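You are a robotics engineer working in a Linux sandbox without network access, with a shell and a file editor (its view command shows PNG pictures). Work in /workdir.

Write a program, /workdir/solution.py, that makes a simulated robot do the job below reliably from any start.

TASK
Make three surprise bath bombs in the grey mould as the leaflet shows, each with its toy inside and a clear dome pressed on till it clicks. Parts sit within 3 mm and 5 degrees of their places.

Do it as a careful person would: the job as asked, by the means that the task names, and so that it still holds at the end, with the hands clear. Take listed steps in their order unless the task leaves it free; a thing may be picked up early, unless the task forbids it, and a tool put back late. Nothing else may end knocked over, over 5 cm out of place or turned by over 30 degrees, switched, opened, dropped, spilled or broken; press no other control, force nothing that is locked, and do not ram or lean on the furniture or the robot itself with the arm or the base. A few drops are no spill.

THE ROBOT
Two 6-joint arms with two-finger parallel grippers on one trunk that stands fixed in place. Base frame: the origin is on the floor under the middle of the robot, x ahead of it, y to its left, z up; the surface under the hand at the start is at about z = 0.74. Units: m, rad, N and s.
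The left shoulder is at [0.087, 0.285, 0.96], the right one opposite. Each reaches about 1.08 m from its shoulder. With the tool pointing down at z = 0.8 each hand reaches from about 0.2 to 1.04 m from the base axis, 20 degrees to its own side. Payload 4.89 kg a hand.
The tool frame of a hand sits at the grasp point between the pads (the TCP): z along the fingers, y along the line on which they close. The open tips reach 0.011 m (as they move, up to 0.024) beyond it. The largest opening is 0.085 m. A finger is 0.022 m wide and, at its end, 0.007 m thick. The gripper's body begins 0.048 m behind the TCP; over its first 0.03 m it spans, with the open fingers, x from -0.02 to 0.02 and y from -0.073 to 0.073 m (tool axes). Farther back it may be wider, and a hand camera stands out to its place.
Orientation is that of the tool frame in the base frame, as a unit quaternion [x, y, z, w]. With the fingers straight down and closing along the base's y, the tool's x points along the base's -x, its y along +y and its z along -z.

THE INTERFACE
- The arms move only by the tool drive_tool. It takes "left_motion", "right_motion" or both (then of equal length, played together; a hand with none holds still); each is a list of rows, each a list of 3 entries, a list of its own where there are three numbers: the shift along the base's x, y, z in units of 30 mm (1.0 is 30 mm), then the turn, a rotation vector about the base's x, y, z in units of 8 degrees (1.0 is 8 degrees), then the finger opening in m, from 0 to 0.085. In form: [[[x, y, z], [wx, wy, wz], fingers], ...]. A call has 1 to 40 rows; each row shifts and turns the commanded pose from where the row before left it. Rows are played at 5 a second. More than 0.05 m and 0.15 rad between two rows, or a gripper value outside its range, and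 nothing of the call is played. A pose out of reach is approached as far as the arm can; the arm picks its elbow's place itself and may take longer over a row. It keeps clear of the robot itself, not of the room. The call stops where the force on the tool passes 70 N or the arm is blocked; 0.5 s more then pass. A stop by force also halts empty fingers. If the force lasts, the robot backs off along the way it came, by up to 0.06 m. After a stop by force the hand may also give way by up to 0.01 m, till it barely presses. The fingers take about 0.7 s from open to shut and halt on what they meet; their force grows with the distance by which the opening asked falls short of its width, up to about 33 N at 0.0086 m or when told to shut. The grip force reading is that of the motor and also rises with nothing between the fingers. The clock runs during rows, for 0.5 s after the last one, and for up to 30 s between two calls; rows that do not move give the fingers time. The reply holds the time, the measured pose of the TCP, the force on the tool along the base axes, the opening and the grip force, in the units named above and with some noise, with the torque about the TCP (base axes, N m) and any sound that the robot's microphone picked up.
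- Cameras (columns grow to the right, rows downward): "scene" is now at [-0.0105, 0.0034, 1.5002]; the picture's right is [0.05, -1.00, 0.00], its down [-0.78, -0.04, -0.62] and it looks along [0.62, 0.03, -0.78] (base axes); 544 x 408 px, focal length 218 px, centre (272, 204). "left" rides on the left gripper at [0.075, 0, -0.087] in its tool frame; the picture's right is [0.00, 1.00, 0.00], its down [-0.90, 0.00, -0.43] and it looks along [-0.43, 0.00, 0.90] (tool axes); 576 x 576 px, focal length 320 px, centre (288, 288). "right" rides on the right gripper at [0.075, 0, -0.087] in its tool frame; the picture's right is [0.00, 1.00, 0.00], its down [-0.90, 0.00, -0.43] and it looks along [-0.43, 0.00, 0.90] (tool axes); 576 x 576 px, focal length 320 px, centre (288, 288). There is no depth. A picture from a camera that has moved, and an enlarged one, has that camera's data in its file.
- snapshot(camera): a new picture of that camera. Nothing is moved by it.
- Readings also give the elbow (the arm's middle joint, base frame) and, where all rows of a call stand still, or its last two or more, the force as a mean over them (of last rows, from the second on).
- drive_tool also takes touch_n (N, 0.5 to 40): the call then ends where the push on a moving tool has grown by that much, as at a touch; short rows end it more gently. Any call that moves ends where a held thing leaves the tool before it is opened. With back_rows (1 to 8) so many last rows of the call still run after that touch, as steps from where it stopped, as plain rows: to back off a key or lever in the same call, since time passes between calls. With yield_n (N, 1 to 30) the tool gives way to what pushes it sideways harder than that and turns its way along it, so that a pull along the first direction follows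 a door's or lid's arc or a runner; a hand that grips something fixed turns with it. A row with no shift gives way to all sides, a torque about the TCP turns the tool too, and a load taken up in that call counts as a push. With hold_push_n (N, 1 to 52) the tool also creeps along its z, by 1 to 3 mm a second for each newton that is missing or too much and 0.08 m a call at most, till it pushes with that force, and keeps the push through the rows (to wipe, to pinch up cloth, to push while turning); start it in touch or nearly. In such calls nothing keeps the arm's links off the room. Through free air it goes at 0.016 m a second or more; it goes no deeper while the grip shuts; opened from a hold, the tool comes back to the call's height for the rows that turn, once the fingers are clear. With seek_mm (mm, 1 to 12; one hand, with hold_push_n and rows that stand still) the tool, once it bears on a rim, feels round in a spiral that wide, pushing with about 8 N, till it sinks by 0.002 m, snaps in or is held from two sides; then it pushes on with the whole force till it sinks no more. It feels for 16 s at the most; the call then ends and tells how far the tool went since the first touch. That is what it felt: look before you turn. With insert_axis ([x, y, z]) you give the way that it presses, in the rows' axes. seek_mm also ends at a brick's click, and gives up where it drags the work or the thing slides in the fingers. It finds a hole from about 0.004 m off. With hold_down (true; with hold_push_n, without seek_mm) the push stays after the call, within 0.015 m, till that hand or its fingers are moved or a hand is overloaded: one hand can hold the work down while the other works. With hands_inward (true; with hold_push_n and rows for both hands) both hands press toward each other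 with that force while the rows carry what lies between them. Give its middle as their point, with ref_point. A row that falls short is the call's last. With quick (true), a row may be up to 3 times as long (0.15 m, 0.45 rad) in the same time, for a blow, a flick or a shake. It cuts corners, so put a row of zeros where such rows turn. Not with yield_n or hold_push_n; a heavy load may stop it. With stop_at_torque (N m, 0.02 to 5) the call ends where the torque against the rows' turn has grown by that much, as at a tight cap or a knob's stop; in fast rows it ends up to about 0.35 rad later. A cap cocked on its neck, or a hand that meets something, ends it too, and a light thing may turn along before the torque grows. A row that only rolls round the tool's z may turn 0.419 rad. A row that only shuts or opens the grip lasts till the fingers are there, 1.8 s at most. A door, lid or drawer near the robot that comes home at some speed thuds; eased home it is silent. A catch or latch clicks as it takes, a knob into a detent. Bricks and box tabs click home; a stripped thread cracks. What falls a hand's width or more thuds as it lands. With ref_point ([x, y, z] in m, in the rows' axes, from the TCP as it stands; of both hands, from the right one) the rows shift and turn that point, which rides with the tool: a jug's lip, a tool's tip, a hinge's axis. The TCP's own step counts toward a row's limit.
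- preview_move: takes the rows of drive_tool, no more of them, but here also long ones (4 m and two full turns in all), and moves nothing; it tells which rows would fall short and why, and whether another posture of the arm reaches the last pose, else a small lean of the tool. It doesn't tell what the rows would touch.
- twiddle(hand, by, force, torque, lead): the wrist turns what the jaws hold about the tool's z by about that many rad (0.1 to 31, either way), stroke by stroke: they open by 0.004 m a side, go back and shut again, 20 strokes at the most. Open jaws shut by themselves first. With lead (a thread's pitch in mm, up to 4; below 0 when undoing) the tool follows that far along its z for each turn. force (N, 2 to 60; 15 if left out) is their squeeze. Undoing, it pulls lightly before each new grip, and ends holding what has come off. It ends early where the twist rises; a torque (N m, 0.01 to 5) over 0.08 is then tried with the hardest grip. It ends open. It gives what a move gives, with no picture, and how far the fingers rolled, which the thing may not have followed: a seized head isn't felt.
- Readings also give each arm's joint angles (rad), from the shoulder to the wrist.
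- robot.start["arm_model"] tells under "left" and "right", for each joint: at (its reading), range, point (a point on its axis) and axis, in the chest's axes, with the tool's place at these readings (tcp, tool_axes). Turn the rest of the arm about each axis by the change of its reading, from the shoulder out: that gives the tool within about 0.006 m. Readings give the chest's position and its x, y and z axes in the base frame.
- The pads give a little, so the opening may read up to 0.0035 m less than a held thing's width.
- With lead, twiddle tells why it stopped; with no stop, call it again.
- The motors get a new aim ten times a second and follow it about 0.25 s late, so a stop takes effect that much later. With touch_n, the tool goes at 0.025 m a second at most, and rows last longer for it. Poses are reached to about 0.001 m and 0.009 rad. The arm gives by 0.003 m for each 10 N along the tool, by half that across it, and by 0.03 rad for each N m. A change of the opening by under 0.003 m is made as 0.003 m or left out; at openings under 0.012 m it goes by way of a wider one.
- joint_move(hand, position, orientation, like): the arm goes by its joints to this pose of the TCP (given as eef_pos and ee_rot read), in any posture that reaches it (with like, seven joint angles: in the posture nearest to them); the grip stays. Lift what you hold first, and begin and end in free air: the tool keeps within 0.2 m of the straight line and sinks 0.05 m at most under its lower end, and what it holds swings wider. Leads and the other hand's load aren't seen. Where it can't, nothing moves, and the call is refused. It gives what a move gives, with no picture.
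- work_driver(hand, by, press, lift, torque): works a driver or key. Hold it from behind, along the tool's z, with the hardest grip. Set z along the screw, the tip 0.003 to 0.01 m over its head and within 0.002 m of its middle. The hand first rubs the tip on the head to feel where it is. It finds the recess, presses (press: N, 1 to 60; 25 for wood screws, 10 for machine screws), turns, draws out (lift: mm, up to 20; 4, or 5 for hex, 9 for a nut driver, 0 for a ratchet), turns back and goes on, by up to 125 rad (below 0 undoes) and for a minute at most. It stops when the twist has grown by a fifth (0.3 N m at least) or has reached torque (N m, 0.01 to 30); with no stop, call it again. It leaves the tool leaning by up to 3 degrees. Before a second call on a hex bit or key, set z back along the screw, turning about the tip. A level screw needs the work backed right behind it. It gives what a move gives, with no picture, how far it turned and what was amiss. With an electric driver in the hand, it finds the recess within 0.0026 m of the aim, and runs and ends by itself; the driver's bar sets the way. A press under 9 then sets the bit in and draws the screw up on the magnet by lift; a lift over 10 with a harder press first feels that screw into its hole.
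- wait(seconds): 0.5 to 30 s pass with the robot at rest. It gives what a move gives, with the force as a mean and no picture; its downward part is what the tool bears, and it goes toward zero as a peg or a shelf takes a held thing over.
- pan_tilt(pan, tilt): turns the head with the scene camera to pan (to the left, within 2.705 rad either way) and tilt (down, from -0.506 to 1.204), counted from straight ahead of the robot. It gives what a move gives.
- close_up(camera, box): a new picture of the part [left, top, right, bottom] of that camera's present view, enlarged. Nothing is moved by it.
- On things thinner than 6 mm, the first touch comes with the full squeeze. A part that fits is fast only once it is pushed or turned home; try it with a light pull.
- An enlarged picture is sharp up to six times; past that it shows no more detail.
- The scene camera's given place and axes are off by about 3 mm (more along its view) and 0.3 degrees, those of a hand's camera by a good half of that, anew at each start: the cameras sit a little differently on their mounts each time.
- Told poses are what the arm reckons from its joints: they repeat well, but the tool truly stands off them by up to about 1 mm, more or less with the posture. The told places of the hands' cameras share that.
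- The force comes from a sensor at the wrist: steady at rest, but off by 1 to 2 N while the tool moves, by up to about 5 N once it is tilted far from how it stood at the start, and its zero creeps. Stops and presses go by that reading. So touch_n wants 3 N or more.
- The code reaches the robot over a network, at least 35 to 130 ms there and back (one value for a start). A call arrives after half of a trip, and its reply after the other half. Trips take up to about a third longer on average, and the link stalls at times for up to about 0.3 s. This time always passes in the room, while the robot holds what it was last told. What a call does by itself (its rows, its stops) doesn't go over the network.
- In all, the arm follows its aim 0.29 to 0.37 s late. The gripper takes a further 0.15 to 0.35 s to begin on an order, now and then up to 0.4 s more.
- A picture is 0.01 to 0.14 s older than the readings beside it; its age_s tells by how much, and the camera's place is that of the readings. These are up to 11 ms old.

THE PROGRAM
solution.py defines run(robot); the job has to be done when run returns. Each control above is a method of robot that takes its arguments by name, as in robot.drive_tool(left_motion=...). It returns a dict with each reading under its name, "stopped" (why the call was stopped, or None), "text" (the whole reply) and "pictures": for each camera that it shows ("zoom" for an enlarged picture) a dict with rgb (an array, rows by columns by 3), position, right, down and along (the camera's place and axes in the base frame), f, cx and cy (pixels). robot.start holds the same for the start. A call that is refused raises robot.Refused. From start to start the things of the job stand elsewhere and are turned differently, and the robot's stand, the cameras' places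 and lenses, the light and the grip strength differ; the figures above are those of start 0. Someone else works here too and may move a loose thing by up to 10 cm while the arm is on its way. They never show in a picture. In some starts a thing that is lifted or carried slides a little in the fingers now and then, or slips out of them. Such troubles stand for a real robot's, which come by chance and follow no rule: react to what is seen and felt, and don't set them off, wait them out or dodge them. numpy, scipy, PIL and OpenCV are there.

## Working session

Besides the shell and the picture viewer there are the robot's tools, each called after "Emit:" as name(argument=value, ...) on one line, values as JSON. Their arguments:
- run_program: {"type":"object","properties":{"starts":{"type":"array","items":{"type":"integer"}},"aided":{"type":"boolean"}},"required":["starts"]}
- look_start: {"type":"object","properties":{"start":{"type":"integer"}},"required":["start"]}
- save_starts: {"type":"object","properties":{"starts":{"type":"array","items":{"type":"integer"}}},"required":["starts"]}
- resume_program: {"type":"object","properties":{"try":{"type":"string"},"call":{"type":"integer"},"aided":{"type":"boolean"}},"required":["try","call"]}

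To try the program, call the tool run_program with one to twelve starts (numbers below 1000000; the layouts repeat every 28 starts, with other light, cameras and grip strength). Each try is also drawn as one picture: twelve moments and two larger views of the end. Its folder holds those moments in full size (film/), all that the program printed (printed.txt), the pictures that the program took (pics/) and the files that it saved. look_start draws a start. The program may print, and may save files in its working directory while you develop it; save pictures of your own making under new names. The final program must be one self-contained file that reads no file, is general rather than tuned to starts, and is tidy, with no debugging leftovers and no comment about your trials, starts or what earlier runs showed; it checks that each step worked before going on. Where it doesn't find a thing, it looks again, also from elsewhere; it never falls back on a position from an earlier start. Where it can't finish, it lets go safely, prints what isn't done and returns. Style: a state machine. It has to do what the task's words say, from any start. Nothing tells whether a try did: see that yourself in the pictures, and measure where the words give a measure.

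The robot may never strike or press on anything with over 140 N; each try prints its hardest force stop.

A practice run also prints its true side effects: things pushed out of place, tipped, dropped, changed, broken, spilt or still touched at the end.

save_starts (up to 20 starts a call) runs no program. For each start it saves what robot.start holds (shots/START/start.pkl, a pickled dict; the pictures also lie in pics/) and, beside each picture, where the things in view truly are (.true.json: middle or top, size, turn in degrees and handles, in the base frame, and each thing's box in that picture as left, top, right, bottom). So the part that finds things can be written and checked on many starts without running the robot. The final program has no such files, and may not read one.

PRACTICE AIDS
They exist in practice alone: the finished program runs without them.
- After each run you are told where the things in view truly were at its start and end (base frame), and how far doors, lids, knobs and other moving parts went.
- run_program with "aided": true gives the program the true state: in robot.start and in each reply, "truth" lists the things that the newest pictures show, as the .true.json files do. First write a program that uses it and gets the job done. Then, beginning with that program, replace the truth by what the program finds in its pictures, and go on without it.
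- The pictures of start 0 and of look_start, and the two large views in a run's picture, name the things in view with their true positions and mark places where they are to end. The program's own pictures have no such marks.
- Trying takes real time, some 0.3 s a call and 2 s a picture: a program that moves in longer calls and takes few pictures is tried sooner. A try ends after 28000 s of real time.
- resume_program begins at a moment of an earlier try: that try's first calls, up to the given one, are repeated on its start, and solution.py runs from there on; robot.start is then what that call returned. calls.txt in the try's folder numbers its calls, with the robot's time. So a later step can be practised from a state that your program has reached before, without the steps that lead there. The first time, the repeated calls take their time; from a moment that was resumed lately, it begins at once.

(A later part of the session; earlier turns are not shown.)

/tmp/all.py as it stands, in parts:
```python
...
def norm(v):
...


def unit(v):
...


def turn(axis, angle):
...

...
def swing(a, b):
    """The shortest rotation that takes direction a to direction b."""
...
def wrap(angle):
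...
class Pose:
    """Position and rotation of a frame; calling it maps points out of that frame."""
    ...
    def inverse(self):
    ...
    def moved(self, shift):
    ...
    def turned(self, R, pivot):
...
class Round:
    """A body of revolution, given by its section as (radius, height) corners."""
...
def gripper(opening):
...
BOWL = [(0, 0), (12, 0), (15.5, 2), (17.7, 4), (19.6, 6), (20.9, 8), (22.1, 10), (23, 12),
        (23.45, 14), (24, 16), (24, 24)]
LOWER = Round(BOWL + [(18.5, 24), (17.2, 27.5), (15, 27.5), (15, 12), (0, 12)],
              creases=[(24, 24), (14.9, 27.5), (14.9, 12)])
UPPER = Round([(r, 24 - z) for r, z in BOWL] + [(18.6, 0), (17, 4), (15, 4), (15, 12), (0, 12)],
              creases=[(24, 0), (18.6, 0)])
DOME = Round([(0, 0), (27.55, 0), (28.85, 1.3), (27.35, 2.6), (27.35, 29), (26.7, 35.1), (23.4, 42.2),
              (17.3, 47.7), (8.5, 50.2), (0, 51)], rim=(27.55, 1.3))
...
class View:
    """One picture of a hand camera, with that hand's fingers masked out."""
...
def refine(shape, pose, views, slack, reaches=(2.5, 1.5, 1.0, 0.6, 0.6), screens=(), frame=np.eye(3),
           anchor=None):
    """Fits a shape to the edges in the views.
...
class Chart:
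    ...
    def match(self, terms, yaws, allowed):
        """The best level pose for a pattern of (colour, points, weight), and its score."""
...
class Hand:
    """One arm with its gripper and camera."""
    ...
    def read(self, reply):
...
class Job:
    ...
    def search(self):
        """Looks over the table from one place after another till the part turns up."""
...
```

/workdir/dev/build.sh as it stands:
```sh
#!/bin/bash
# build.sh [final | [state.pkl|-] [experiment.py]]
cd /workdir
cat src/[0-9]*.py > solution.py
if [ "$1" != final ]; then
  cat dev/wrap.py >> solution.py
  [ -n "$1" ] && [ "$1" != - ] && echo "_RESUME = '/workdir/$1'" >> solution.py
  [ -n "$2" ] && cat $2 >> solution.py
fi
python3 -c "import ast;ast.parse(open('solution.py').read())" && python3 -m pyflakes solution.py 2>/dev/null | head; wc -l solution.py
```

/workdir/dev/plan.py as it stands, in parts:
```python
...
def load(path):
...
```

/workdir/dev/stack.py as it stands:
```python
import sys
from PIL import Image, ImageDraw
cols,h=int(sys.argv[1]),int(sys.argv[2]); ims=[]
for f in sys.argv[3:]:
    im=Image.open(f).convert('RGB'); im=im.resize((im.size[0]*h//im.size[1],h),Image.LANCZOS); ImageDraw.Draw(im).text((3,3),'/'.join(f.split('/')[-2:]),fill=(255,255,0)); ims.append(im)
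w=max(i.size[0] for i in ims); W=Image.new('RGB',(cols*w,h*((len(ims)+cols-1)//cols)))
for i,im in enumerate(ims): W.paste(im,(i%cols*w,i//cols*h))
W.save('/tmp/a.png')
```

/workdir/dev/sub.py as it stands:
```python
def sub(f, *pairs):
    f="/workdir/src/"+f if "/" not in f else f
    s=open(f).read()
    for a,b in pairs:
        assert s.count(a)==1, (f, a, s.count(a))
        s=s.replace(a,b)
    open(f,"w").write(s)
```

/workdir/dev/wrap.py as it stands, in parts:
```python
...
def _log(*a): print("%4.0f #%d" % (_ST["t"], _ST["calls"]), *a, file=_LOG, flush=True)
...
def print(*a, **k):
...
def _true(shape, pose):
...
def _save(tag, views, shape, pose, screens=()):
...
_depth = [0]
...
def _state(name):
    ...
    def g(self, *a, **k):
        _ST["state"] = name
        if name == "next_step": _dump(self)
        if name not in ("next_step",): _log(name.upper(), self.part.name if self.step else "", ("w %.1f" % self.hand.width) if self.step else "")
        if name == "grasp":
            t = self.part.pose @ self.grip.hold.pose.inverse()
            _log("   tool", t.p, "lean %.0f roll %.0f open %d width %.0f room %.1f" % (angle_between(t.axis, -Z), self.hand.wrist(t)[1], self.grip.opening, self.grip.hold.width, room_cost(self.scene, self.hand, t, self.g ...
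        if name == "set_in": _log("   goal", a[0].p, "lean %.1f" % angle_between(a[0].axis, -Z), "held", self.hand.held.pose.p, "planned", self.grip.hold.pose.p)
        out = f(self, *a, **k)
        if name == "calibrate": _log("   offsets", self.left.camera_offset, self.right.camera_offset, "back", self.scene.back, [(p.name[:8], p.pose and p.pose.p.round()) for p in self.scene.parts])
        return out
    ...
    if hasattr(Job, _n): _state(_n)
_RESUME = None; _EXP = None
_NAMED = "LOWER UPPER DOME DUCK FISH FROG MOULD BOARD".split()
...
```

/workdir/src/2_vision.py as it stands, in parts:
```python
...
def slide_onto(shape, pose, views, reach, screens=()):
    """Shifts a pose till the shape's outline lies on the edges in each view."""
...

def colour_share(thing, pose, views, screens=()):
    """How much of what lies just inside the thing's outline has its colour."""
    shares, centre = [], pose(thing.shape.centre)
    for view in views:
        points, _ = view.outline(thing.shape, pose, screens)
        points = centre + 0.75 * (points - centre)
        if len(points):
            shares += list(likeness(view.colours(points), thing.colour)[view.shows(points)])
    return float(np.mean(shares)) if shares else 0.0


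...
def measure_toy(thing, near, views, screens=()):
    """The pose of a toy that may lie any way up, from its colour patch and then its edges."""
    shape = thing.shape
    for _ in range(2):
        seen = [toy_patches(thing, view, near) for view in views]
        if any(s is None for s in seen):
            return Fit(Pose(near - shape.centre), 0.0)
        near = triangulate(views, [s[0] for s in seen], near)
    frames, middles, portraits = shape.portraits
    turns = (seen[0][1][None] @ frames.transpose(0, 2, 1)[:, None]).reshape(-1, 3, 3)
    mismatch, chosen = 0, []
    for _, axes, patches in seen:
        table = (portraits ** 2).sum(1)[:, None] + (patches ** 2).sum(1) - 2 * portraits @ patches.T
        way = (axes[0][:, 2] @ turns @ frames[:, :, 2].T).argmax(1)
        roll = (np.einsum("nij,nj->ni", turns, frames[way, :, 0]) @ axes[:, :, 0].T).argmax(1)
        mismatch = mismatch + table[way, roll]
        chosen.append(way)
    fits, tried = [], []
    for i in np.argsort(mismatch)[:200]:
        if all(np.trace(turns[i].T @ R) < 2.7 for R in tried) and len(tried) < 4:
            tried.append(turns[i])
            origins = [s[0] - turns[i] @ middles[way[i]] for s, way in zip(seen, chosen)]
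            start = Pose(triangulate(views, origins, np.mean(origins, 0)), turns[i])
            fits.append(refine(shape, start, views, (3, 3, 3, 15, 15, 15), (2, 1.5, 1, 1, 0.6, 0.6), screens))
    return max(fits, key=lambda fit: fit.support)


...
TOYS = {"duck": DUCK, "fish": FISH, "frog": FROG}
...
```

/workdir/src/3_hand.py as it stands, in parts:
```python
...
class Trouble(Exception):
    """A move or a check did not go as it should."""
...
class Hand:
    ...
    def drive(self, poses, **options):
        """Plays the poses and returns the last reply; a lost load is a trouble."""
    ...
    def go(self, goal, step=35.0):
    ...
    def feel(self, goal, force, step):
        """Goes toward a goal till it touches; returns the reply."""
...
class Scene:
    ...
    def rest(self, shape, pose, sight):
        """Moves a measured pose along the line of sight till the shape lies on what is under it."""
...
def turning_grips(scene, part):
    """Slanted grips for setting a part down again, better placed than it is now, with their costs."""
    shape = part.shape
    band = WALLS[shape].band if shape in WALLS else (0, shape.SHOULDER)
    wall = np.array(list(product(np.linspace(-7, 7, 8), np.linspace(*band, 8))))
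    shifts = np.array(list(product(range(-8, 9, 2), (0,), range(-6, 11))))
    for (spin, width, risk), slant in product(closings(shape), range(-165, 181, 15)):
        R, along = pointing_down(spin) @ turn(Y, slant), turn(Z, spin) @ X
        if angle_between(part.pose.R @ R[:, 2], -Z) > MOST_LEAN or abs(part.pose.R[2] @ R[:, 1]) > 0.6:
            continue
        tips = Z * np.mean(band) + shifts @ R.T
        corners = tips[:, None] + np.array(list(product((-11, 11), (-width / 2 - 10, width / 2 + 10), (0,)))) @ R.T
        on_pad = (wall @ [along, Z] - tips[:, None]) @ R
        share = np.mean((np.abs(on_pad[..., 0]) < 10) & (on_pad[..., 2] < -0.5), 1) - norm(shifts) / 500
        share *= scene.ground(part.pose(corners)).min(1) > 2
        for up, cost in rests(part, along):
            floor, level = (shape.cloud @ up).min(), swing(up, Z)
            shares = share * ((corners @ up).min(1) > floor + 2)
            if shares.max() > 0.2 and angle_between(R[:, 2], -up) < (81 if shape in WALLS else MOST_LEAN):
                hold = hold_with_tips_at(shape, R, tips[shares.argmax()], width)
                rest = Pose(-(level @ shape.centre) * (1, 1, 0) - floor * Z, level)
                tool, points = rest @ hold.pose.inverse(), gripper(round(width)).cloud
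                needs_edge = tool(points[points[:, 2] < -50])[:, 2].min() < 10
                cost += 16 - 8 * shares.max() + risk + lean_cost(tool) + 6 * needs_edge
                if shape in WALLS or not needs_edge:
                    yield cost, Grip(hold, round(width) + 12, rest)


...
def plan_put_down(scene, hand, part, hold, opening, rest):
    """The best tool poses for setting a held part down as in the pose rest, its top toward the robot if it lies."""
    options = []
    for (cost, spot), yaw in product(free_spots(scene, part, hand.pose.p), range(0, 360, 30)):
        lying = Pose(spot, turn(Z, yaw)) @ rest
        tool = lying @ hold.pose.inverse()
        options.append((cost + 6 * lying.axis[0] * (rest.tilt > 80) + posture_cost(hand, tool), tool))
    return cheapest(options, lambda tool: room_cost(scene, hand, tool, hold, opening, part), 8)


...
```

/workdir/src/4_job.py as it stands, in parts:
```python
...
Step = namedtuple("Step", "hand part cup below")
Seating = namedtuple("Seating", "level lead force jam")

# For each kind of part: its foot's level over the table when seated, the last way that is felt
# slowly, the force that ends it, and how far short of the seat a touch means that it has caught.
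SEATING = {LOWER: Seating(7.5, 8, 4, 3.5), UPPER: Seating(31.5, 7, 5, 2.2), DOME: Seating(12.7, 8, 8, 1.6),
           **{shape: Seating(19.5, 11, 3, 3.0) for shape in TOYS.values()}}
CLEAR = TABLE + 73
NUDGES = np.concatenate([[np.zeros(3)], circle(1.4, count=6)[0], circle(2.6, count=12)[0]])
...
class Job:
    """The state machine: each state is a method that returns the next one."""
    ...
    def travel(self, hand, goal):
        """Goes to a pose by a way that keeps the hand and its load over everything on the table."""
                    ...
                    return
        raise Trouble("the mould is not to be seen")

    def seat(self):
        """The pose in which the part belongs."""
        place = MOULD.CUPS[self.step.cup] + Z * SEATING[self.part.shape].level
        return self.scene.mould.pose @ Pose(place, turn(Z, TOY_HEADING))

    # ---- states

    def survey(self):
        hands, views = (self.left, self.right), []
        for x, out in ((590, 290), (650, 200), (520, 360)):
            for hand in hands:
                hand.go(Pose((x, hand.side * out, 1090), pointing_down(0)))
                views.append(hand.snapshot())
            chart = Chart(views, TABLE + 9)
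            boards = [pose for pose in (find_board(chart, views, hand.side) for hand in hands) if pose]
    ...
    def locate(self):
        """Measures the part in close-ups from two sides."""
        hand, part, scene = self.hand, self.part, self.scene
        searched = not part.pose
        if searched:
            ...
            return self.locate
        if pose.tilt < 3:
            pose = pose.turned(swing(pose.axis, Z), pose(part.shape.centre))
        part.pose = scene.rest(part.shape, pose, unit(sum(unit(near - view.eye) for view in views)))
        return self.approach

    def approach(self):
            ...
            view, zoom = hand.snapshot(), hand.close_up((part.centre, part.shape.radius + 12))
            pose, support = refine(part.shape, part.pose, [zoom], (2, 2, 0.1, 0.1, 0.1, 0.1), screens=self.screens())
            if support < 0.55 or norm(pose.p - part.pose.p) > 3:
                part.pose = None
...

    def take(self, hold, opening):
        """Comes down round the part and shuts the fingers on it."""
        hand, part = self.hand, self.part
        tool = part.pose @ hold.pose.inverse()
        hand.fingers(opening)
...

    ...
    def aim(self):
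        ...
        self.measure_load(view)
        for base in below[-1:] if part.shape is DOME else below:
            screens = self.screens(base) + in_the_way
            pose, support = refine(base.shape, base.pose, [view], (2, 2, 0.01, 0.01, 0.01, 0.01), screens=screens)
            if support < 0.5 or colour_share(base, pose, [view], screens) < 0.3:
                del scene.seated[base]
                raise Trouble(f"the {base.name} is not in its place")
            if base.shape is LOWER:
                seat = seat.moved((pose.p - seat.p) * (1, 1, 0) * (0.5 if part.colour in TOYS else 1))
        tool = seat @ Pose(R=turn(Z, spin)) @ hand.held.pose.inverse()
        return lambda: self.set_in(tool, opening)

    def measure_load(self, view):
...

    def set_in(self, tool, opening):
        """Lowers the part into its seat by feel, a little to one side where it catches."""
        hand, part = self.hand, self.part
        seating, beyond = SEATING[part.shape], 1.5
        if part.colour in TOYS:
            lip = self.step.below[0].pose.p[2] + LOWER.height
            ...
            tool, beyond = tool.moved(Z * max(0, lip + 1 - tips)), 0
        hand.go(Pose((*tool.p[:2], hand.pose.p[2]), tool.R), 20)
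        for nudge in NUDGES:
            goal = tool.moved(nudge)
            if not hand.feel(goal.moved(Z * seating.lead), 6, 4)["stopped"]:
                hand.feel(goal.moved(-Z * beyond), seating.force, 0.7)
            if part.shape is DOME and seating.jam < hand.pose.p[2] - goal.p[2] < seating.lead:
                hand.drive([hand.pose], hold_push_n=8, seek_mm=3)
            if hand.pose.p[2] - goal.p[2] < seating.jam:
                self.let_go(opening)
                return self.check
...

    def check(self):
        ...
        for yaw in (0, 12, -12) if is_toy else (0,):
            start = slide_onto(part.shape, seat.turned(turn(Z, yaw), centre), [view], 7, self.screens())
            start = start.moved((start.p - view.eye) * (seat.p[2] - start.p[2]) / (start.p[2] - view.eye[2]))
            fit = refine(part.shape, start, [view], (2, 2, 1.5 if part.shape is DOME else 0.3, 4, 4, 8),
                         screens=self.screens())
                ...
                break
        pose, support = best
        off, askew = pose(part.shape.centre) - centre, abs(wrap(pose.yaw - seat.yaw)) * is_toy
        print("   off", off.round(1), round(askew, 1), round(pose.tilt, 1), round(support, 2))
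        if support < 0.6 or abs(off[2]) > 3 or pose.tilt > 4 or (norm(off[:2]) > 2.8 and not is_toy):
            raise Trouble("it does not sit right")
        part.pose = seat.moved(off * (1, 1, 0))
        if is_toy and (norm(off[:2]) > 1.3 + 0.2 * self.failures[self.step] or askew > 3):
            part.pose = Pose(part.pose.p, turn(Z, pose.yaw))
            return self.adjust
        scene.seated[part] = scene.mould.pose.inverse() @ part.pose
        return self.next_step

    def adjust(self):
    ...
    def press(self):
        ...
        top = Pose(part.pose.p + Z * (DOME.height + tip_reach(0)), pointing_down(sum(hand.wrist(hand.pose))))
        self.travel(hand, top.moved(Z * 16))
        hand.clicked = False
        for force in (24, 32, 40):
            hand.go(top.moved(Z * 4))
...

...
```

```bash
cd /workdir; cat > dev/offs.py <<'E'
import re,glob,sys,numpy as np
np.set_printoptions(precision=1,suppress=True)
for f in sorted(sum([glob.glob(a+'/log.txt') for a in sys.argv[1:]],[])):
    L=open(f).read().splitlines(); out={}; n=0
    for l in L:
        m=re.match(r'\s*(\d+) #(\d+) ([A-Z_]+) (.*)',l)
        if m and m.group(3)=='SET_IN': c0=int(m.group(2)); t0=int(m.group(1))
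        if m and m.group(3)=='CHECK': nm=m.group(4); n=int(m.group(2))-c0
        m=re.search(r'off \[(.*)\]',l)
        if m:
            k='L' if 'lower' in nm else 'U' if 'upper' in nm else 'D' if 'dome' in nm else 'T'
            e=np.array(m.group(1).split(),float); out.setdefault(k,[]).append('%4.1f,%4.1f%s'%(e[0],e[1],'*' if n>5 else ' '))
    print(f[5:-8],' | '.join(k+' '+' '.join(out.get(k,[])) for k in 'LUD'))
E
python3 dev/offs.py 'runs/031*' 'runs/028*'
```

```text
028_start32 L  0.0,-0.3   0.5,-0.2   0.2,-0.2  | U  0.2, 0.1   0.6,-0.8  -0.2,-0.0  | D  1.6,-0.5*  0.7, 0.5*  0.5, 0.5 
028_start33 L -0.2,-0.2  -0.3,-0.4  -0.1,-0.6  | U -0.6,-0.4   0.1,-0.8  -0.4,-1.0  | D -0.0, 0.1   0.0,-0.2   0.6, 0.1 
028_start35 L  0.0,-0.2  -0.9,-0.2  -0.4, 0.2  | U  0.1,-0.5   0.2,-0.2   1.0,-0.0  | D  1.2, 0.7*  0.0,-0.2   1.0,-0.4 
028_start37 L -0.5, 0.0  -0.1, 0.0  -0.1,-0.2  | U -0.4,-0.4  -0.6,-0.1  | D  1.1, 0.2   0.4, 0.1 
028_start38 L  1.0,-0.1   0.3, 0.3   0.6, 0.5  | U  1.2, 0.4   0.5, 0.4   0.8,-0.4  | D  1.1, 0.2   1.0,-0.5*  0.9,-0.3 
028_start40 L  0.1,-0.3  -0.2,-0.4  -0.6,-0.9  | U -0.4,-0.1   0.2,-0.5  | D -0.2,-0.0*  0.2,-0.0 
028_start41 L  0.5, 0.2   0.4, 0.1  -0.5,-1.1  | U  0.6,-0.1  -1.2,-0.5   0.2,-1.3  | D  0.7, 0.3*  0.6,-0.0   0.2,-0.3 
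031_start56 L  1.3,-0.1   0.1,-0.4   0.4,-0.1  | U  1.1, 0.1  -0.3, 0.2  -0.6,-0.3   0.8, 0.2   0.4,-0.1  | D  0.5,-0.3   0.5, 0.1   0.7,-0.2 
031_start57 L  0.6, 0.3  -0.1,-0.9   0.5,-0.6  | U  0.8, 0.3  -0.5,-1.0   0.6,-0.8  | D  0.1,-0.1   0.0, 0.0   0.6,-0.4*
031_start58 L -0.1,-0.0  -0.3, 0.1  -0.9, 0.0  | U  0.1,-0.8   0.5, 0.1  -1.0,-0.2  | D  0.6, 0.0   0.2,-0.2*  0.3,-0.1*
031_start59 L  0.9,-0.4   1.0,-0.1   0.7,-0.8  | U -0.5, 0.1   0.6, 0.0   1.3,-0.4  | D  0.6,-0.0   0.8,-0.0   0.7,-0.0 
031_start60 L  0.3, 0.5   0.5,-0.2  -0.1,-0.3  | U -0.5, 0.3   0.0, 0.2   0.3,-0.2  | D  0.9, 0.4   0.9, 0.4   0.2, 0.6 
031_start61 L -0.2, 0.2   0.0,-0.8   0.3,-0.7  | U -0.3, 0.2  -0.4,-1.2   0.4,-1.4  | D  0.2, 0.6  -0.1,-0.1   0.5, 0.1 
031_start62 L  0.1,-0.2   1.4,-0.5   0.5,-0.4  | U  0.4,-0.6   1.5, 0.4   0.1,-0.4  | D  0.3, 0.2   0.0, 0.1   0.3,-0.4 
031_start63 L -0.2,-0.1   0.9,-0.4   0.6,-0.8  | U -0.6, 0.3   1.4,-0.7   1.0,-1.0  | D  1.4,-0.1   0.7, 0.6*
031_start64 L -0.3, 0.4   0.4, 0.4  -0.3,-0.9  | U  0.3, 0.1   0.7, 0.3  -1.0,-1.5  | D  0.2,-0.1*  0.1, 0.0   0.1,-0.2 
031_start65 L -0.1,-0.2  -0.1,-0.3   0.2, 0.5  | U  0.2,-0.2* -1.1,-0.5  -0.3, 0.4  | D  0.4, 0.3   0.0,-0.0   1.2, 0.1 
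031_start66 L -0.2, 0.0  -0.2,-0.5   1.8,-0.4  | U  | D 
031_start67 L  1.7, 0.0  -0.1,-0.1   0.3, 0.2  | U  1.6,-0.3   0.5,-0.8  -0.1, 0.5  | D  0.8, 0.4   0.3, 0.1   0.5,-0.1 
```

```bash
cd /workdir; ls runs/031_start64/pics | tail -8; cat runs/031_start64/pics/382_zoom.json; python3 dev/stack.py 3 560 runs/031_start64/pics/{320,351,382}_zoom.png
```

```text
420_right.json
420_right.png
421_zoom.json
421_zoom.png
429_right.json
429_right.png
430_zoom.json
430_zoom.pngcat: runs/031_start64/pics/382_zoom.json: No such file or directory
Traceback (most recent call last):
  File "/workdir/dev/stack.py", line 5, in <module>
    im=Image.open(f).convert('RGB'); im=im.resize((im.size[0]*h//im.size[1],h),Image.LANCZOS); ImageDraw.Draw(im).text((3,3),'/'.join(f.split('/')[-2:]),fill=(255,255,0)); ims.append(im)
       ~~~~~~~~~~^^^
FileNotFoundError: [Errno 2] No such file or directory: 'runs/031_start64/pics/320_zoom.png'
```

View /tmp/a.png

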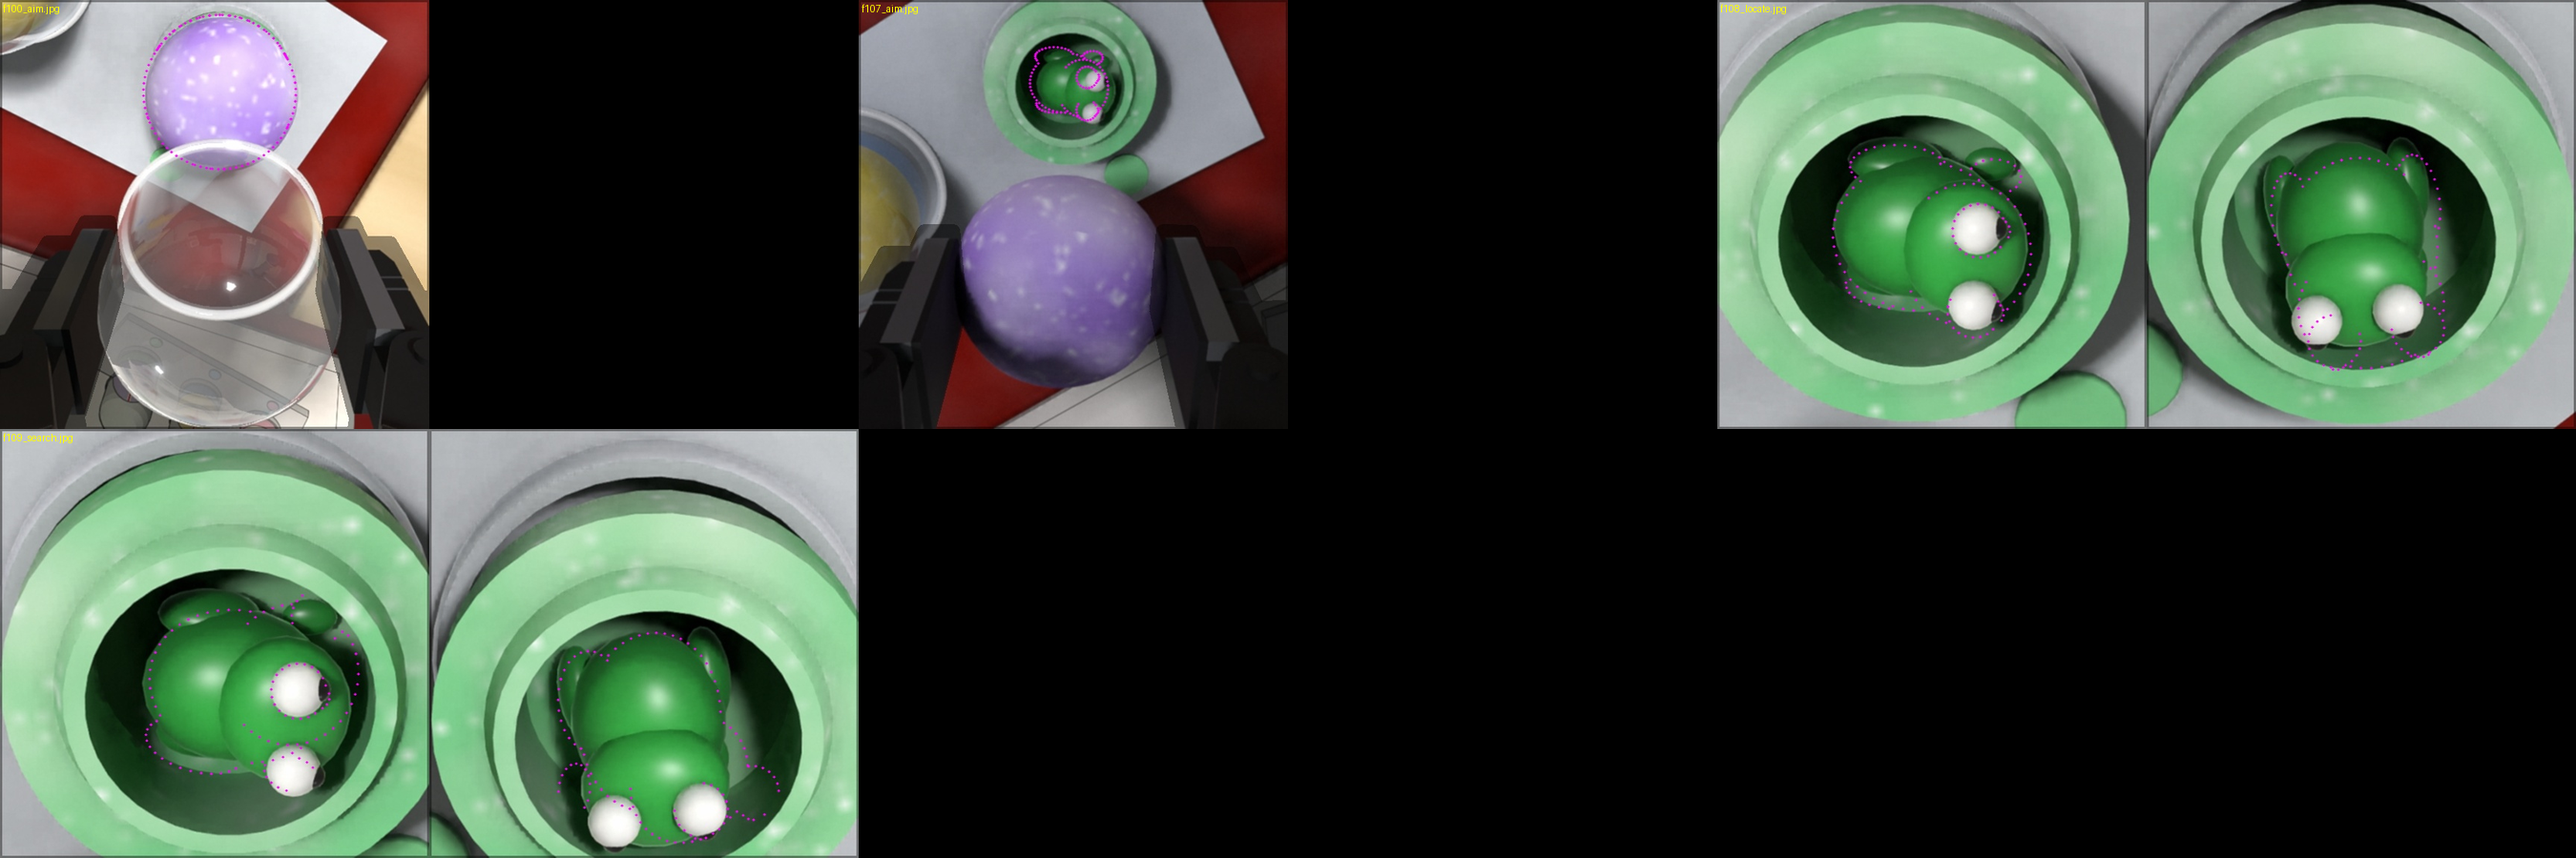

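```bash
cd /workdir; ls runs/031_start64/pics/*zoom.png | tail -16 | tr '\n' ' '; cat runs/031_start64/pics/430_zoom.json;  python3 dev/stack.py 2 560 $(ls runs/031_start64/pics/*zoom.png | tail -6 | sed -n '1p;6p')
```

```text
runs/031_start64/pics/334_zoom.png runs/031_start64/pics/338_zoom.png runs/031_start64/pics/340_zoom.png runs/031_start64/pics/344_zoom.png runs/031_start64/pics/353_zoom.png runs/031_start64/pics/365_zoom.png runs/031_start64/pics/373_zoom.png runs/031_start64/pics/375_zoom.png runs/031_start64/pics/379_zoom.png runs/031_start64/pics/388_zoom.png runs/031_start64/pics/397_zoom.png runs/031_start64/pics/406_zoom.png runs/031_start64/pics/408_zoom.png runs/031_start64/pics/412_zoom.png runs/031_start64/pics/421_zoom.png runs/031_start64/pics/430_zoom.png {"position": [0.4376, -0.0612, 0.9356], "right": [-0.4018, 0.9158, 0.0001], "down": [0.8271, 0.3629, 0.4292], "along": [0.393, 0.1726, -0.9032], "f": 1327.9, "cx": 297.3, "cy": 211.8, "age_s": 0.02}
```

View /tmp/a.png

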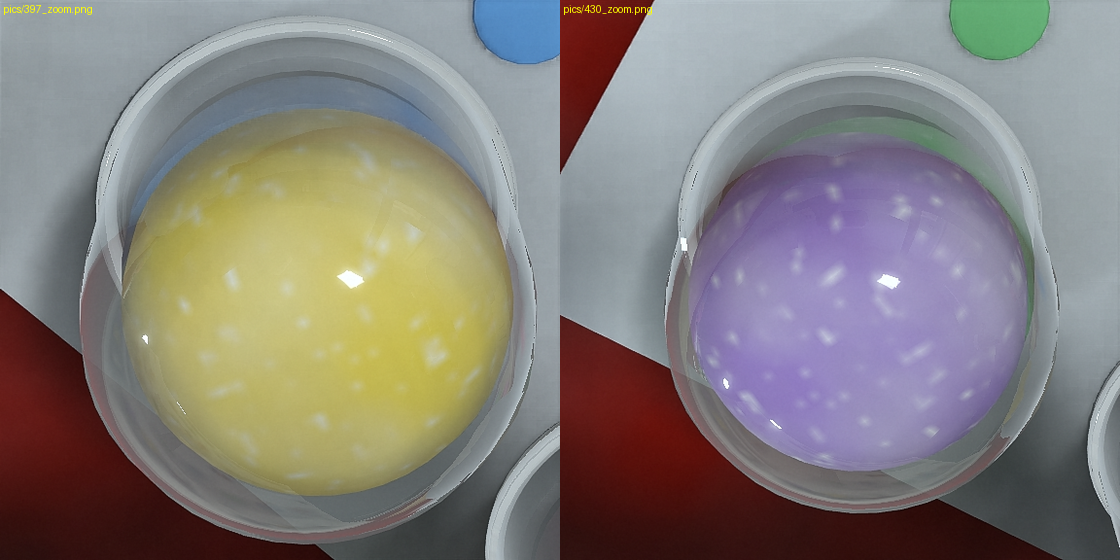

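```bash
cd /workdir; cat > dev/t_ball.py <<'E'
from lib import *
import re
BALL = Round(BOWL + [(r, 48 - z) for r, z in BOWL[::-1]], creases=[(24, 24)])
def zooms(run):
    "log fits with their zoom picture, matched by order of close_up calls"
    calls=open(run+'/calls.txt').read().splitlines()
    return calls
def view_of(path,offset):
    j=json.load(open(path[:-4]+'.json')); j['rgb']=cv2.imread(path)[...,::-1].copy()
    right,down,along=(np.array(j[k]) for k in ('right','down','along'))
    R=np.transpose([-0.9*down-0.43*along,right,-0.43*down+0.9*along]); u,_,vt=np.linalg.svd(R); R=u@vt
    return View(j,Pose(np.array(j['position'])*1000-R@Hand.CAMERA,R),85,offset)
if __name__=='__main__':
  ims=[]
  for run in sorted(glob.glob('/workdir/runs/031*')+glob.glob('/workdir/runs/028*')):
    L=open(run+'/log.txt').read().splitlines(); Zs=sorted(glob.glob(run+'/pics/*zoom.png'))
    off=[np.array(x.split(),float) for x in re.findall(r'\[([^\]]*)\]',[l for l in L if 'offsets' in l][0])[:2]][1]
    out=[]
    for i,l in enumerate(L):
        if 'CHECK dome' in l:
            f=[x for x in L[i:i+4] if 'Round' in x][0]
            p=np.array(re.search(r'Round \[([^\]]*)\]',f).group(1).split(),float)
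            jpg=cv2.imread(glob.glob(run+'/'+re.search(r'f\d\d\d',f).group(0)+'*')[0])
            best=None
            for z in Zs:
                j=json.load(open(z[:-4]+'.json')); e=np.array(j['position'])*1000
                if abs(e[2]-935.5)<3 and 80<norm((e-p)[:2])<100:
                    v=view_of(z,off); d=np.abs(v.rgb[...,::-1]*255-jpg).mean() if jpg.shape==v.rgb.shape else 999
                    if best is None or d<best[0]: best=(d,v)
            v=best[1]; start=Pose((p[0],p[1],747.5))
            fits=[refine(BALL,start.turned(turn(turn(Z,b)@X,t),start(BALL.centre)).moved(Z*t/5),[v],(2,2,1,6,6,0.01),(2.5,2,1.5,1,0.6,0.6)) for t,b in ((0,0),(8,0),(8,90),(8,180),(8,270))]
            fit=fits[0]; b=max(fits,key=lambda f:f.support)
            out.append('t%4.1f s%.2f z%4.1f (%4.1f %.2f)'%(fit.pose.tilt,fit.support,fit.pose(BALL.centre)[2]-771.5,b.pose.tilt,b.support))
    print(run[-11:],' | '.join(out))
E
cd dev; python3 t_ball.py
```

```text
028_start32 t 2.5 s0.91 z 1.0 ( 2.7 0.92) | t 3.4 s0.95 z 0.9 ( 3.5 0.96) | t 2.4 s0.94 z 0.8 ( 2.1 0.95)
028_start33 t 0.5 s0.89 z 0.3 ( 3.0 0.90) | t 1.1 s0.94 z 0.6 ( 1.7 0.95) | t 1.0 s0.90 z 0.4 ( 2.1 0.93)
028_start35 t 5.4 s0.85 z 1.6 ( 0.4 0.93) | t 3.9 s0.72 z 1.8 ( 8.0 0.83) | t 4.2 s0.79 z 1.6 ( 4.7 0.84)
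028_start37 t 0.4 s0.90 z 0.5 ( 0.4 0.90) | t 2.9 s0.91 z 0.6 ( 2.6 0.94)
028_start38 t 1.9 s0.91 z 0.2 ( 2.2 0.91) | t 3.2 s0.87 z 0.2 ( 1.8 0.94) | t 4.6 s0.80 z 0.6 ( 2.8 0.91)
028_start40 t 2.5 s0.84 z 0.5 ( 6.8 0.91) | t 3.0 s0.89 z 1.1 ( 4.3 0.92)
028_start41 t 2.5 s0.91 z 0.6 ( 2.5 0.91) | t 2.6 s0.97 z 0.9 ( 2.3 0.97) | t 4.4 s0.94 z 1.0 ( 4.0 0.96)
031_start56 t 2.3 s0.95 z 0.9 ( 2.3 0.95) | t 2.9 s0.93 z 0.8 (23.1 1.00) | t 4.2 s0.90 z 1.2 ( 4.1 0.93)
031_start57 t 2.6 s0.83 z 1.5 ( 3.0 0.87) | t 2.5 s0.89 z 0.7 ( 6.5 0.95) | t 0.7 s0.93 z 0.7 ( 3.4 0.93)
031_start58 t 3.0 s0.84 z 1.3 ( 5.7 0.85) | t 4.0 s0.91 z 0.5 ( 1.0 0.95) | t 6.7 s0.89 z 0.1 ( 6.7 0.89)
031_start59 t 3.4 s0.81 z-0.4 ( 7.2 0.83) | t 3.0 s0.84 z 0.6 ( 1.3 0.95) | t 4.3 s0.91 z 0.9 ( 4.3 0.91)
031_start60 t 1.2 s0.88 z 0.6 ( 3.3 0.94) | t 1.8 s0.94 z 0.8 ( 1.8 0.94) | t 3.7 s0.92 z 0.9 ( 3.7 0.92)
031_start61 t 1.6 s0.85 z-0.3 ( 1.6 0.85) | t 2.4 s0.92 z-0.3 ( 2.4 0.92) | t 4.1 s0.92 z 0.5 ( 4.8 0.93)
031_start62 t 3.9 s0.88 z 1.1 ( 3.1 0.90) | t12.3 s0.79 z 2.8 (12.5 0.94) | t 2.4 s0.98 z 1.1 ( 2.4 0.98)
031_start63 t 6.1 s0.85 z 0.7 ( 2.0 0.91) | t 2.9 s0.96 z 0.6 ( 3.0 0.97)
031_start64 t 4.7 s0.88 z 1.8 ( 4.8 0.94) | t 7.9 s0.79 z 1.9 ( 3.9 0.95) | t 3.2 s0.85 z 2.6 ( 1.9 0.88)
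031_start65 t 2.5 s0.92 z 1.1 ( 2.5 0.92) | t 3.7 s0.95 z 0.2 (22.6 0.99) | t 2.2 s0.94 z 1.0 ( 1.9 0.97)
031_start66 
031_start67 t 6.3 s0.74 z 1.4 ( 2.1 0.85) | t 4.3 s0.97 z 0.9 ( 4.3 0.97) | t 3.8 s0.90 z 0.9 ( 3.9 0.93)
```

```bash
cd /workdir; grep -h -B1 "it has been moved" runs/0{23,24,28,31}*/log.txt | grep fit | sed 's/.* s\([0-9.]*\) .*/\1/' | tr '\n' ' '; echo; python3 - <<'E'
import sys; sys.path.insert(0,'dev')
from sub import sub
sub('2_vision.py',('''def colour_share(thing''','''def slide_level(shape, pose, view, reach, screens=()):
    """Shifts a pose at its own height till the shape's outline lies on the edges in a view."""
    centre = pose(shape.centre)
    sight = slide_onto(shape, pose, [view], reach, screens)(shape.centre) - view.eye
    return pose.moved(view.eye + sight * (centre[2] - view.eye[2]) / sight[2] - centre)


def find_again(thing, view, screens):
    """Fits a thing that should not have moved to a new view."""
    starts = (thing.pose, slide_level(thing.shape, thing.pose, view, 3, screens))
    fits = [refine(thing.shape, start, [view], (2, 2, 0.1, 0.1, 0.1, 0.1), screens=screens) for start in starts]
    return fits[fits[1].support > fits[0].support + 0.03]


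def colour_share(thing'''),
('''            fits.append(refine(shape, start, views, (3, 3, 3, 15, 15, 15), (2, 1.5, 1, 1, 0.6, 0.6), screens))
    return''','''            fits.append(fitted(start))
    if max(fit.support for fit in fits) < 0.8:
        upright = [Pose(first_guess - shape.centre, turn(Z, yaw)) for yaw in range(0, 360, 20)]
        fits += [fitted(slide_onto(shape, start, views, 8, screens)) for start in upright]
    return'''),
('''    shape = thing.shape
    for _ in range(2):
        seen = [toy_p''','''    def fitted(start):
        return refine(shape, start, views, (3, 3, 3, 15, 15, 15), (2, 1.5, 1, 1, 0.6, 0.6), screens)

    shape, first_guess = thing.shape, near
    for _ in range(2):
        seen = [toy_p'''))
sub('3_hand.py',('''        corners = tips[:, None] + np.array(list(product((-11, 11), (-width / 2 - 10, width / 2 + 10), (0,)))) @ R.T
''','''        fingers = product((-11, 11), np.outer((1, -1), (width / 2, width / 2 + 13)).ravel(), (0, -6, -12, -18))
        corners = tips[:, None] + np.array(list(fingers)) @ R.T
'''),
('''        tool = lying @ hold.pose.inverse()
        options''','''        tool = lying @ hold.pose.inverse()
        tool = tool.moved(Z * max(0, spot[2] + 1.5 - tool(tips)[:, 2].min()))
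        options'''),
('''    options = []
    for (cost, spot), yaw''','''    points = gripper(round(hold.width)).cloud
    options, tips = [], points[points[:, 2] > 0]
    for (cost, spot), yaw'''))
sub('4_job.py',
('''        if pose.tilt < 3:
            pose = pose.turned(swing(pose.axis, Z), pose(part.shape.centre))
        part.pose = scene.rest(part.shape, pose, unit(sum(unit(near - view.eye) for view in views)))
        return self.approach
''','''        if part.shape is not DOME and self.sits(pose):
            return self.accept(pose)
        if pose.tilt < 3:
            pose = pose.turned(swing(pose.axis, Z), pose(part.shape.centre))
        part.pose = scene.rest(part.shape, pose, unit(sum(unit(near - view.eye) for view in views)))
        if part.shape in (LOWER, UPPER) and pose.tilt < 3 and support > 0.85 and not in_mould:
            hand.camera_offset = hand.camera_offset + Z * 0.8 * (pose.p[2] - part.pose.p[2])
            part.pose = Pose((*pose.p[:2], part.pose.p[2]), pose.R)
        return self.approach
'''),
('''            pose, support = refine(part.shape, part.pose, [zoom], (2, 2, 0.1, 0.1, 0.1, 0.1), screens=self.screens())
            if support < 0.55 or norm(pose.p - part.pose.p) > 3:''','''            pose, support = find_again(part, zoom, self.screens())
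            if support < 0.5 or norm(pose.p - part.pose.p) > 3:'''),
('''        for base in below[-1:] if part.shape is DOME else below:
            screens = self.screens(base) + in_the_way
            pose, support = refine(base.shape, base.pose, [view], (2, 2, 0.01, 0.01, 0.01, 0.01), screens=screens)
            if support < 0.5 or colour_share(base, pose, [view], screens) < 0.3:
                del scene.seated[base]
                raise Trouble(f"the {base.name} is not in its place")
            if base.shape is LOWER:
                seat = seat.moved((pose.p - seat.p) * (1, 1, 0) * (0.5 if part.colour in TOYS else 1))
        tool = seat @ Pose(R=turn(Z, spin)) @ hand.held.pose.inverse()
        return lambda: self.set_in(tool, opening)
''','''        aside = np.zeros(3)
        for base in below[-1:] if part.shape is DOME else below[::-1]:
            screens = self.screens(base) + in_the_way
            pose, support = find_again(base, view, screens)
            if support < 0.4 or colour_share(base, pose, [view], screens) < 0.3:
                del scene.seated[base]
                raise Trouble(f"the {base.name} is not in its place")
            trust = np.clip((support - 0.5) * 2.5, 0, 0.8)
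            aside = (trust * pose.p + (1 - trust) * base.pose.p - seat.p) * (1, 1, 0)
        tool = seat @ Pose(R=turn(Z, spin)) @ hand.held.pose.inverse()
        return lambda: self.set_in(tool, aside, opening)
'''),
('''    def set_in(self, tool, opening):
        """Lowers the part into its seat by feel, a little to one side where it catches."""
        hand, part = self.hand, self.part
        seating, beyond = SEATING[part.shape], 1.5
''','''    def set_in(self, tool, aside, opening):
        """Lowers the part into its seat by feel, a little to one side where it catches.

        The shell below lies so much aside of the cup's middle. The part comes down in line with that
        shell, lest it be brushed and tipped, and ends as far aside as its kind of seat asks.
        """
        hand, part = self.hand, self.part
        seating, beyond, shorts = SEATING[part.shape], 1.5, []
'''),
('''        hand.go(Pose((*tool.p[:2], hand.pose.p[2]), tool.R), 20)
        for nudge in NUDGES:
            goal = tool.moved(nudge)
            if not hand.feel(goal.moved(Z * seating.lead), 6, 4)["stopped"]:
                hand.feel(goal.moved(-Z * beyond), seating.force, 0.7)
            if part.shape is DOME and seating.jam < hand.pose.p[2] - goal.p[2] < seating.lead:
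                hand.drive([hand.pose], hold_push_n=8, seek_mm=3)
            if hand.pose.p[2] - goal.p[2] < seating.jam:
''','''        hand.go(Pose((*(tool.p + aside)[:2], hand.pose.p[2]), tool.R), 20)
        hand.clicked = False
        for nudge in NUDGES:
            entry, goal = tool.moved(nudge + aside), tool.moved(nudge + aside * seating.follows)
            if not hand.feel(entry.moved(Z * seating.lead), 6, 4)["stopped"]:
                way = [goal.moved(Z * height) for height in np.arange(seating.lead, -beyond - 0.35, -0.7)]
                hand.drive(way[:1] + way, touch_n=seating.force)
            if part.shape is DOME and seating.jam < hand.pose.p[2] - goal.p[2] < seating.lead:
                hand.drive([hand.pose], hold_push_n=8, seek_mm=3)
            shorts.append(hand.pose.p[2] - goal.p[2])
            if shorts[-1] < np.clip(np.median(shorts) - 1.8, seating.jam, seating.jam + 1.5):
'''),
('''"level lead force jam")''','''"level lead force jam follows")'''),
('''# slowly, the force that ends it, and how far short of the seat a touch means that it has caught.
SEATING = {LOWER: Seating(7.5, 8, 4, 3.5), UPPER: Seating(31.5, 7, 5, 2.2), DOME: Seating(12.7, 8, 8, 1.6),
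           **{shape: Seating(19.5, 11, 3, 3.0) for''','''# slowly, the force that ends it, how far short of the seat a touch means that it has caught, and
# how much its seat goes by the shell below rather than by the cup.
SEATING = {LOWER: Seating(7.5, 8, 4, 3.5, 0), UPPER: Seating(31.5, 7, 5, 2.2, 1), DOME: Seating(12.7, 8, 8, 1.6, 0),
           **{shape: Seating(19.5, 11, 3, 3.0, 0.5) for'''),
('''            start = slide_onto(part.shape, seat.turned(turn(Z, yaw), centre), [view], 7, self.screens())
            start = start.moved((start.p - view.eye) * (seat.p[2] - start.p[2]) / (start.p[2] - view.eye[2]))
''','''            start = slide_level(part.shape, seat.turned(turn(Z, yaw), centre), view, 7, self.screens())
'''),
('''        pose, support = best
        off, askew = pose(part.shape.centre) - centre, abs(wrap(pose.yaw - seat.yaw)) * is_toy
        print("   off", off.round(1), round(askew, 1), round(pose.tilt, 1), round(support, 2))
        if support < 0.6 or abs(off[2]) > 3 or pose.tilt > 4 or (norm(off[:2]) > 2.8 and not is_toy):
            raise Trouble("it does not sit right")
        part.pose = seat.moved(off * (1, 1, 0))
        if is_toy and (norm(off[:2]) > 1.3 + 0.2 * self.failures[self.step] or askew > 3):
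            part.pose = Pose(part.pose.p, turn(Z, pose.yaw))
            return self.adjust
        scene.seated[part] = scene.mould.pose.inverse() @ part.pose
        return self.next_step
''','''        if best.support < 0.6 or not self.sits(best.pose):
            raise Trouble("it does not sit right")
        return self.accept(best.pose)
'''),
('''    # ---- states
''','''    def off_seat(self, pose):
        return pose(self.part.shape.centre) - self.seat()(self.part.shape.centre)

    def sits(self, pose):
        """Whether the part is down in its seat; a toy may stand anywhere on its shell's floor."""
        off = self.off_seat(pose)
        return abs(off[2]) < 3 and pose.tilt < 4 and norm(off[:2]) < (8 if self.part.colour in TOYS else 2.8)

    def accept(self, pose):
        """Notes a part that sits and gives the next state; a toy may still have to be set right."""
        part, seat, off = self.part, self.seat(), self.off_seat(pose) * (1, 1, 0)
        part.pose = Pose(seat.p + off, turn(Z, pose.yaw))
        if part.colour in TOYS:
            if norm(off) > 1.3 + 0.2 * self.failures[self.step] or abs(wrap(pose.yaw - seat.yaw)) > 3:
                return self.adjust
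        self.scene.seated[part] = self.scene.mould.pose.inverse() @ part.pose
        return self.next_step

    # ---- states
'''),
('''        self.travel(hand, top.moved(Z * 16))
        hand.clicked = False
''','''        self.travel(hand, top.moved(Z * 16))
'''),
('''        hand, part, scene = self.hand, self.part, self.scene
        centre, is_toy''','''        hand, part = self.hand, self.part
        centre, is_toy'''))
sub('/workdir/dev/wrap.py',('''_RESUME = None; _EXP''','''_accept = Job.accept
def _acc(self, pose):
    c = self.seat().p
    _log("   off", self.off_seat(pose), "%.1f %.1f" % (wrap(pose.yaw - self.seat().yaw) * (self.part.colour in TOYS), pose.tilt), "cam", self.hand.camera_offset,
         [(t["name"][:5], round(t["centre"][2] * 1000), t.get("tilt")) for t in _ST["truth"] if norm(np.array(t["centre"][:2]) * 1000 - c[:2]) < 5])
    return _accept(self, pose)
Job.accept = _acc
_find = find_again
def find_again(thing, view, screens):
    _depth[0] += 1
    try: fit = _find(thing, view, screens)
    finally: _depth[0] -= 1
    _log("   fit", _save(_ST["state"], [view], thing.shape, fit.pose, screens), type(thing.shape).__name__, fit.pose.p, "t%.1f y%.1f s%.2f" % (fit.pose.tilt, fit.pose.yaw, fit.support), _true(thing.shape, fit.pose))
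    return fit
_RESUME = None; _EXP'''),('''_log("   goal", a[0].p,''','''_log("   goal", a[0].p, "aside", a[1][:2],'''))
E
dev/build.sh
```

```text
0.02 0.46 0.46 0.45 0.47 0.48 0.46 0.47 0.13 0.48 0.53 0.49 0.51 0.52 
1710 solution.py
```

```bash
cd /workdir; sed -i 's/if support < 0.5 or norm(pose.p - part.pose.p) > 3:/if support < 0.38 or norm(pose.p - part.pose.p) > 3:/' src/4_job.py; dev/build.sh; cat > dev/sum.py <<'E'
# short verdict per run from its log: troubles, and the true state of each cup when last seen
import re,glob,sys
for f in sorted(sum([glob.glob(a+'/log.txt') for a in sys.argv[1:]],[])):
    L=open(f).read().splitlines(); bad=[]
    for l in L:
        if '   off' in l and '[(' in l:
            for n,z,t in eval(l[l.index('[('):]):
                if t not in (0,None) and t>1 or {'lower':761,'upper':783,'tiny ':770}.get(n,z)!=z: bad.append((l[:4],n,z,t))
    print(f[5:-8],bad)
E
```

```text
1710 solution.py
```

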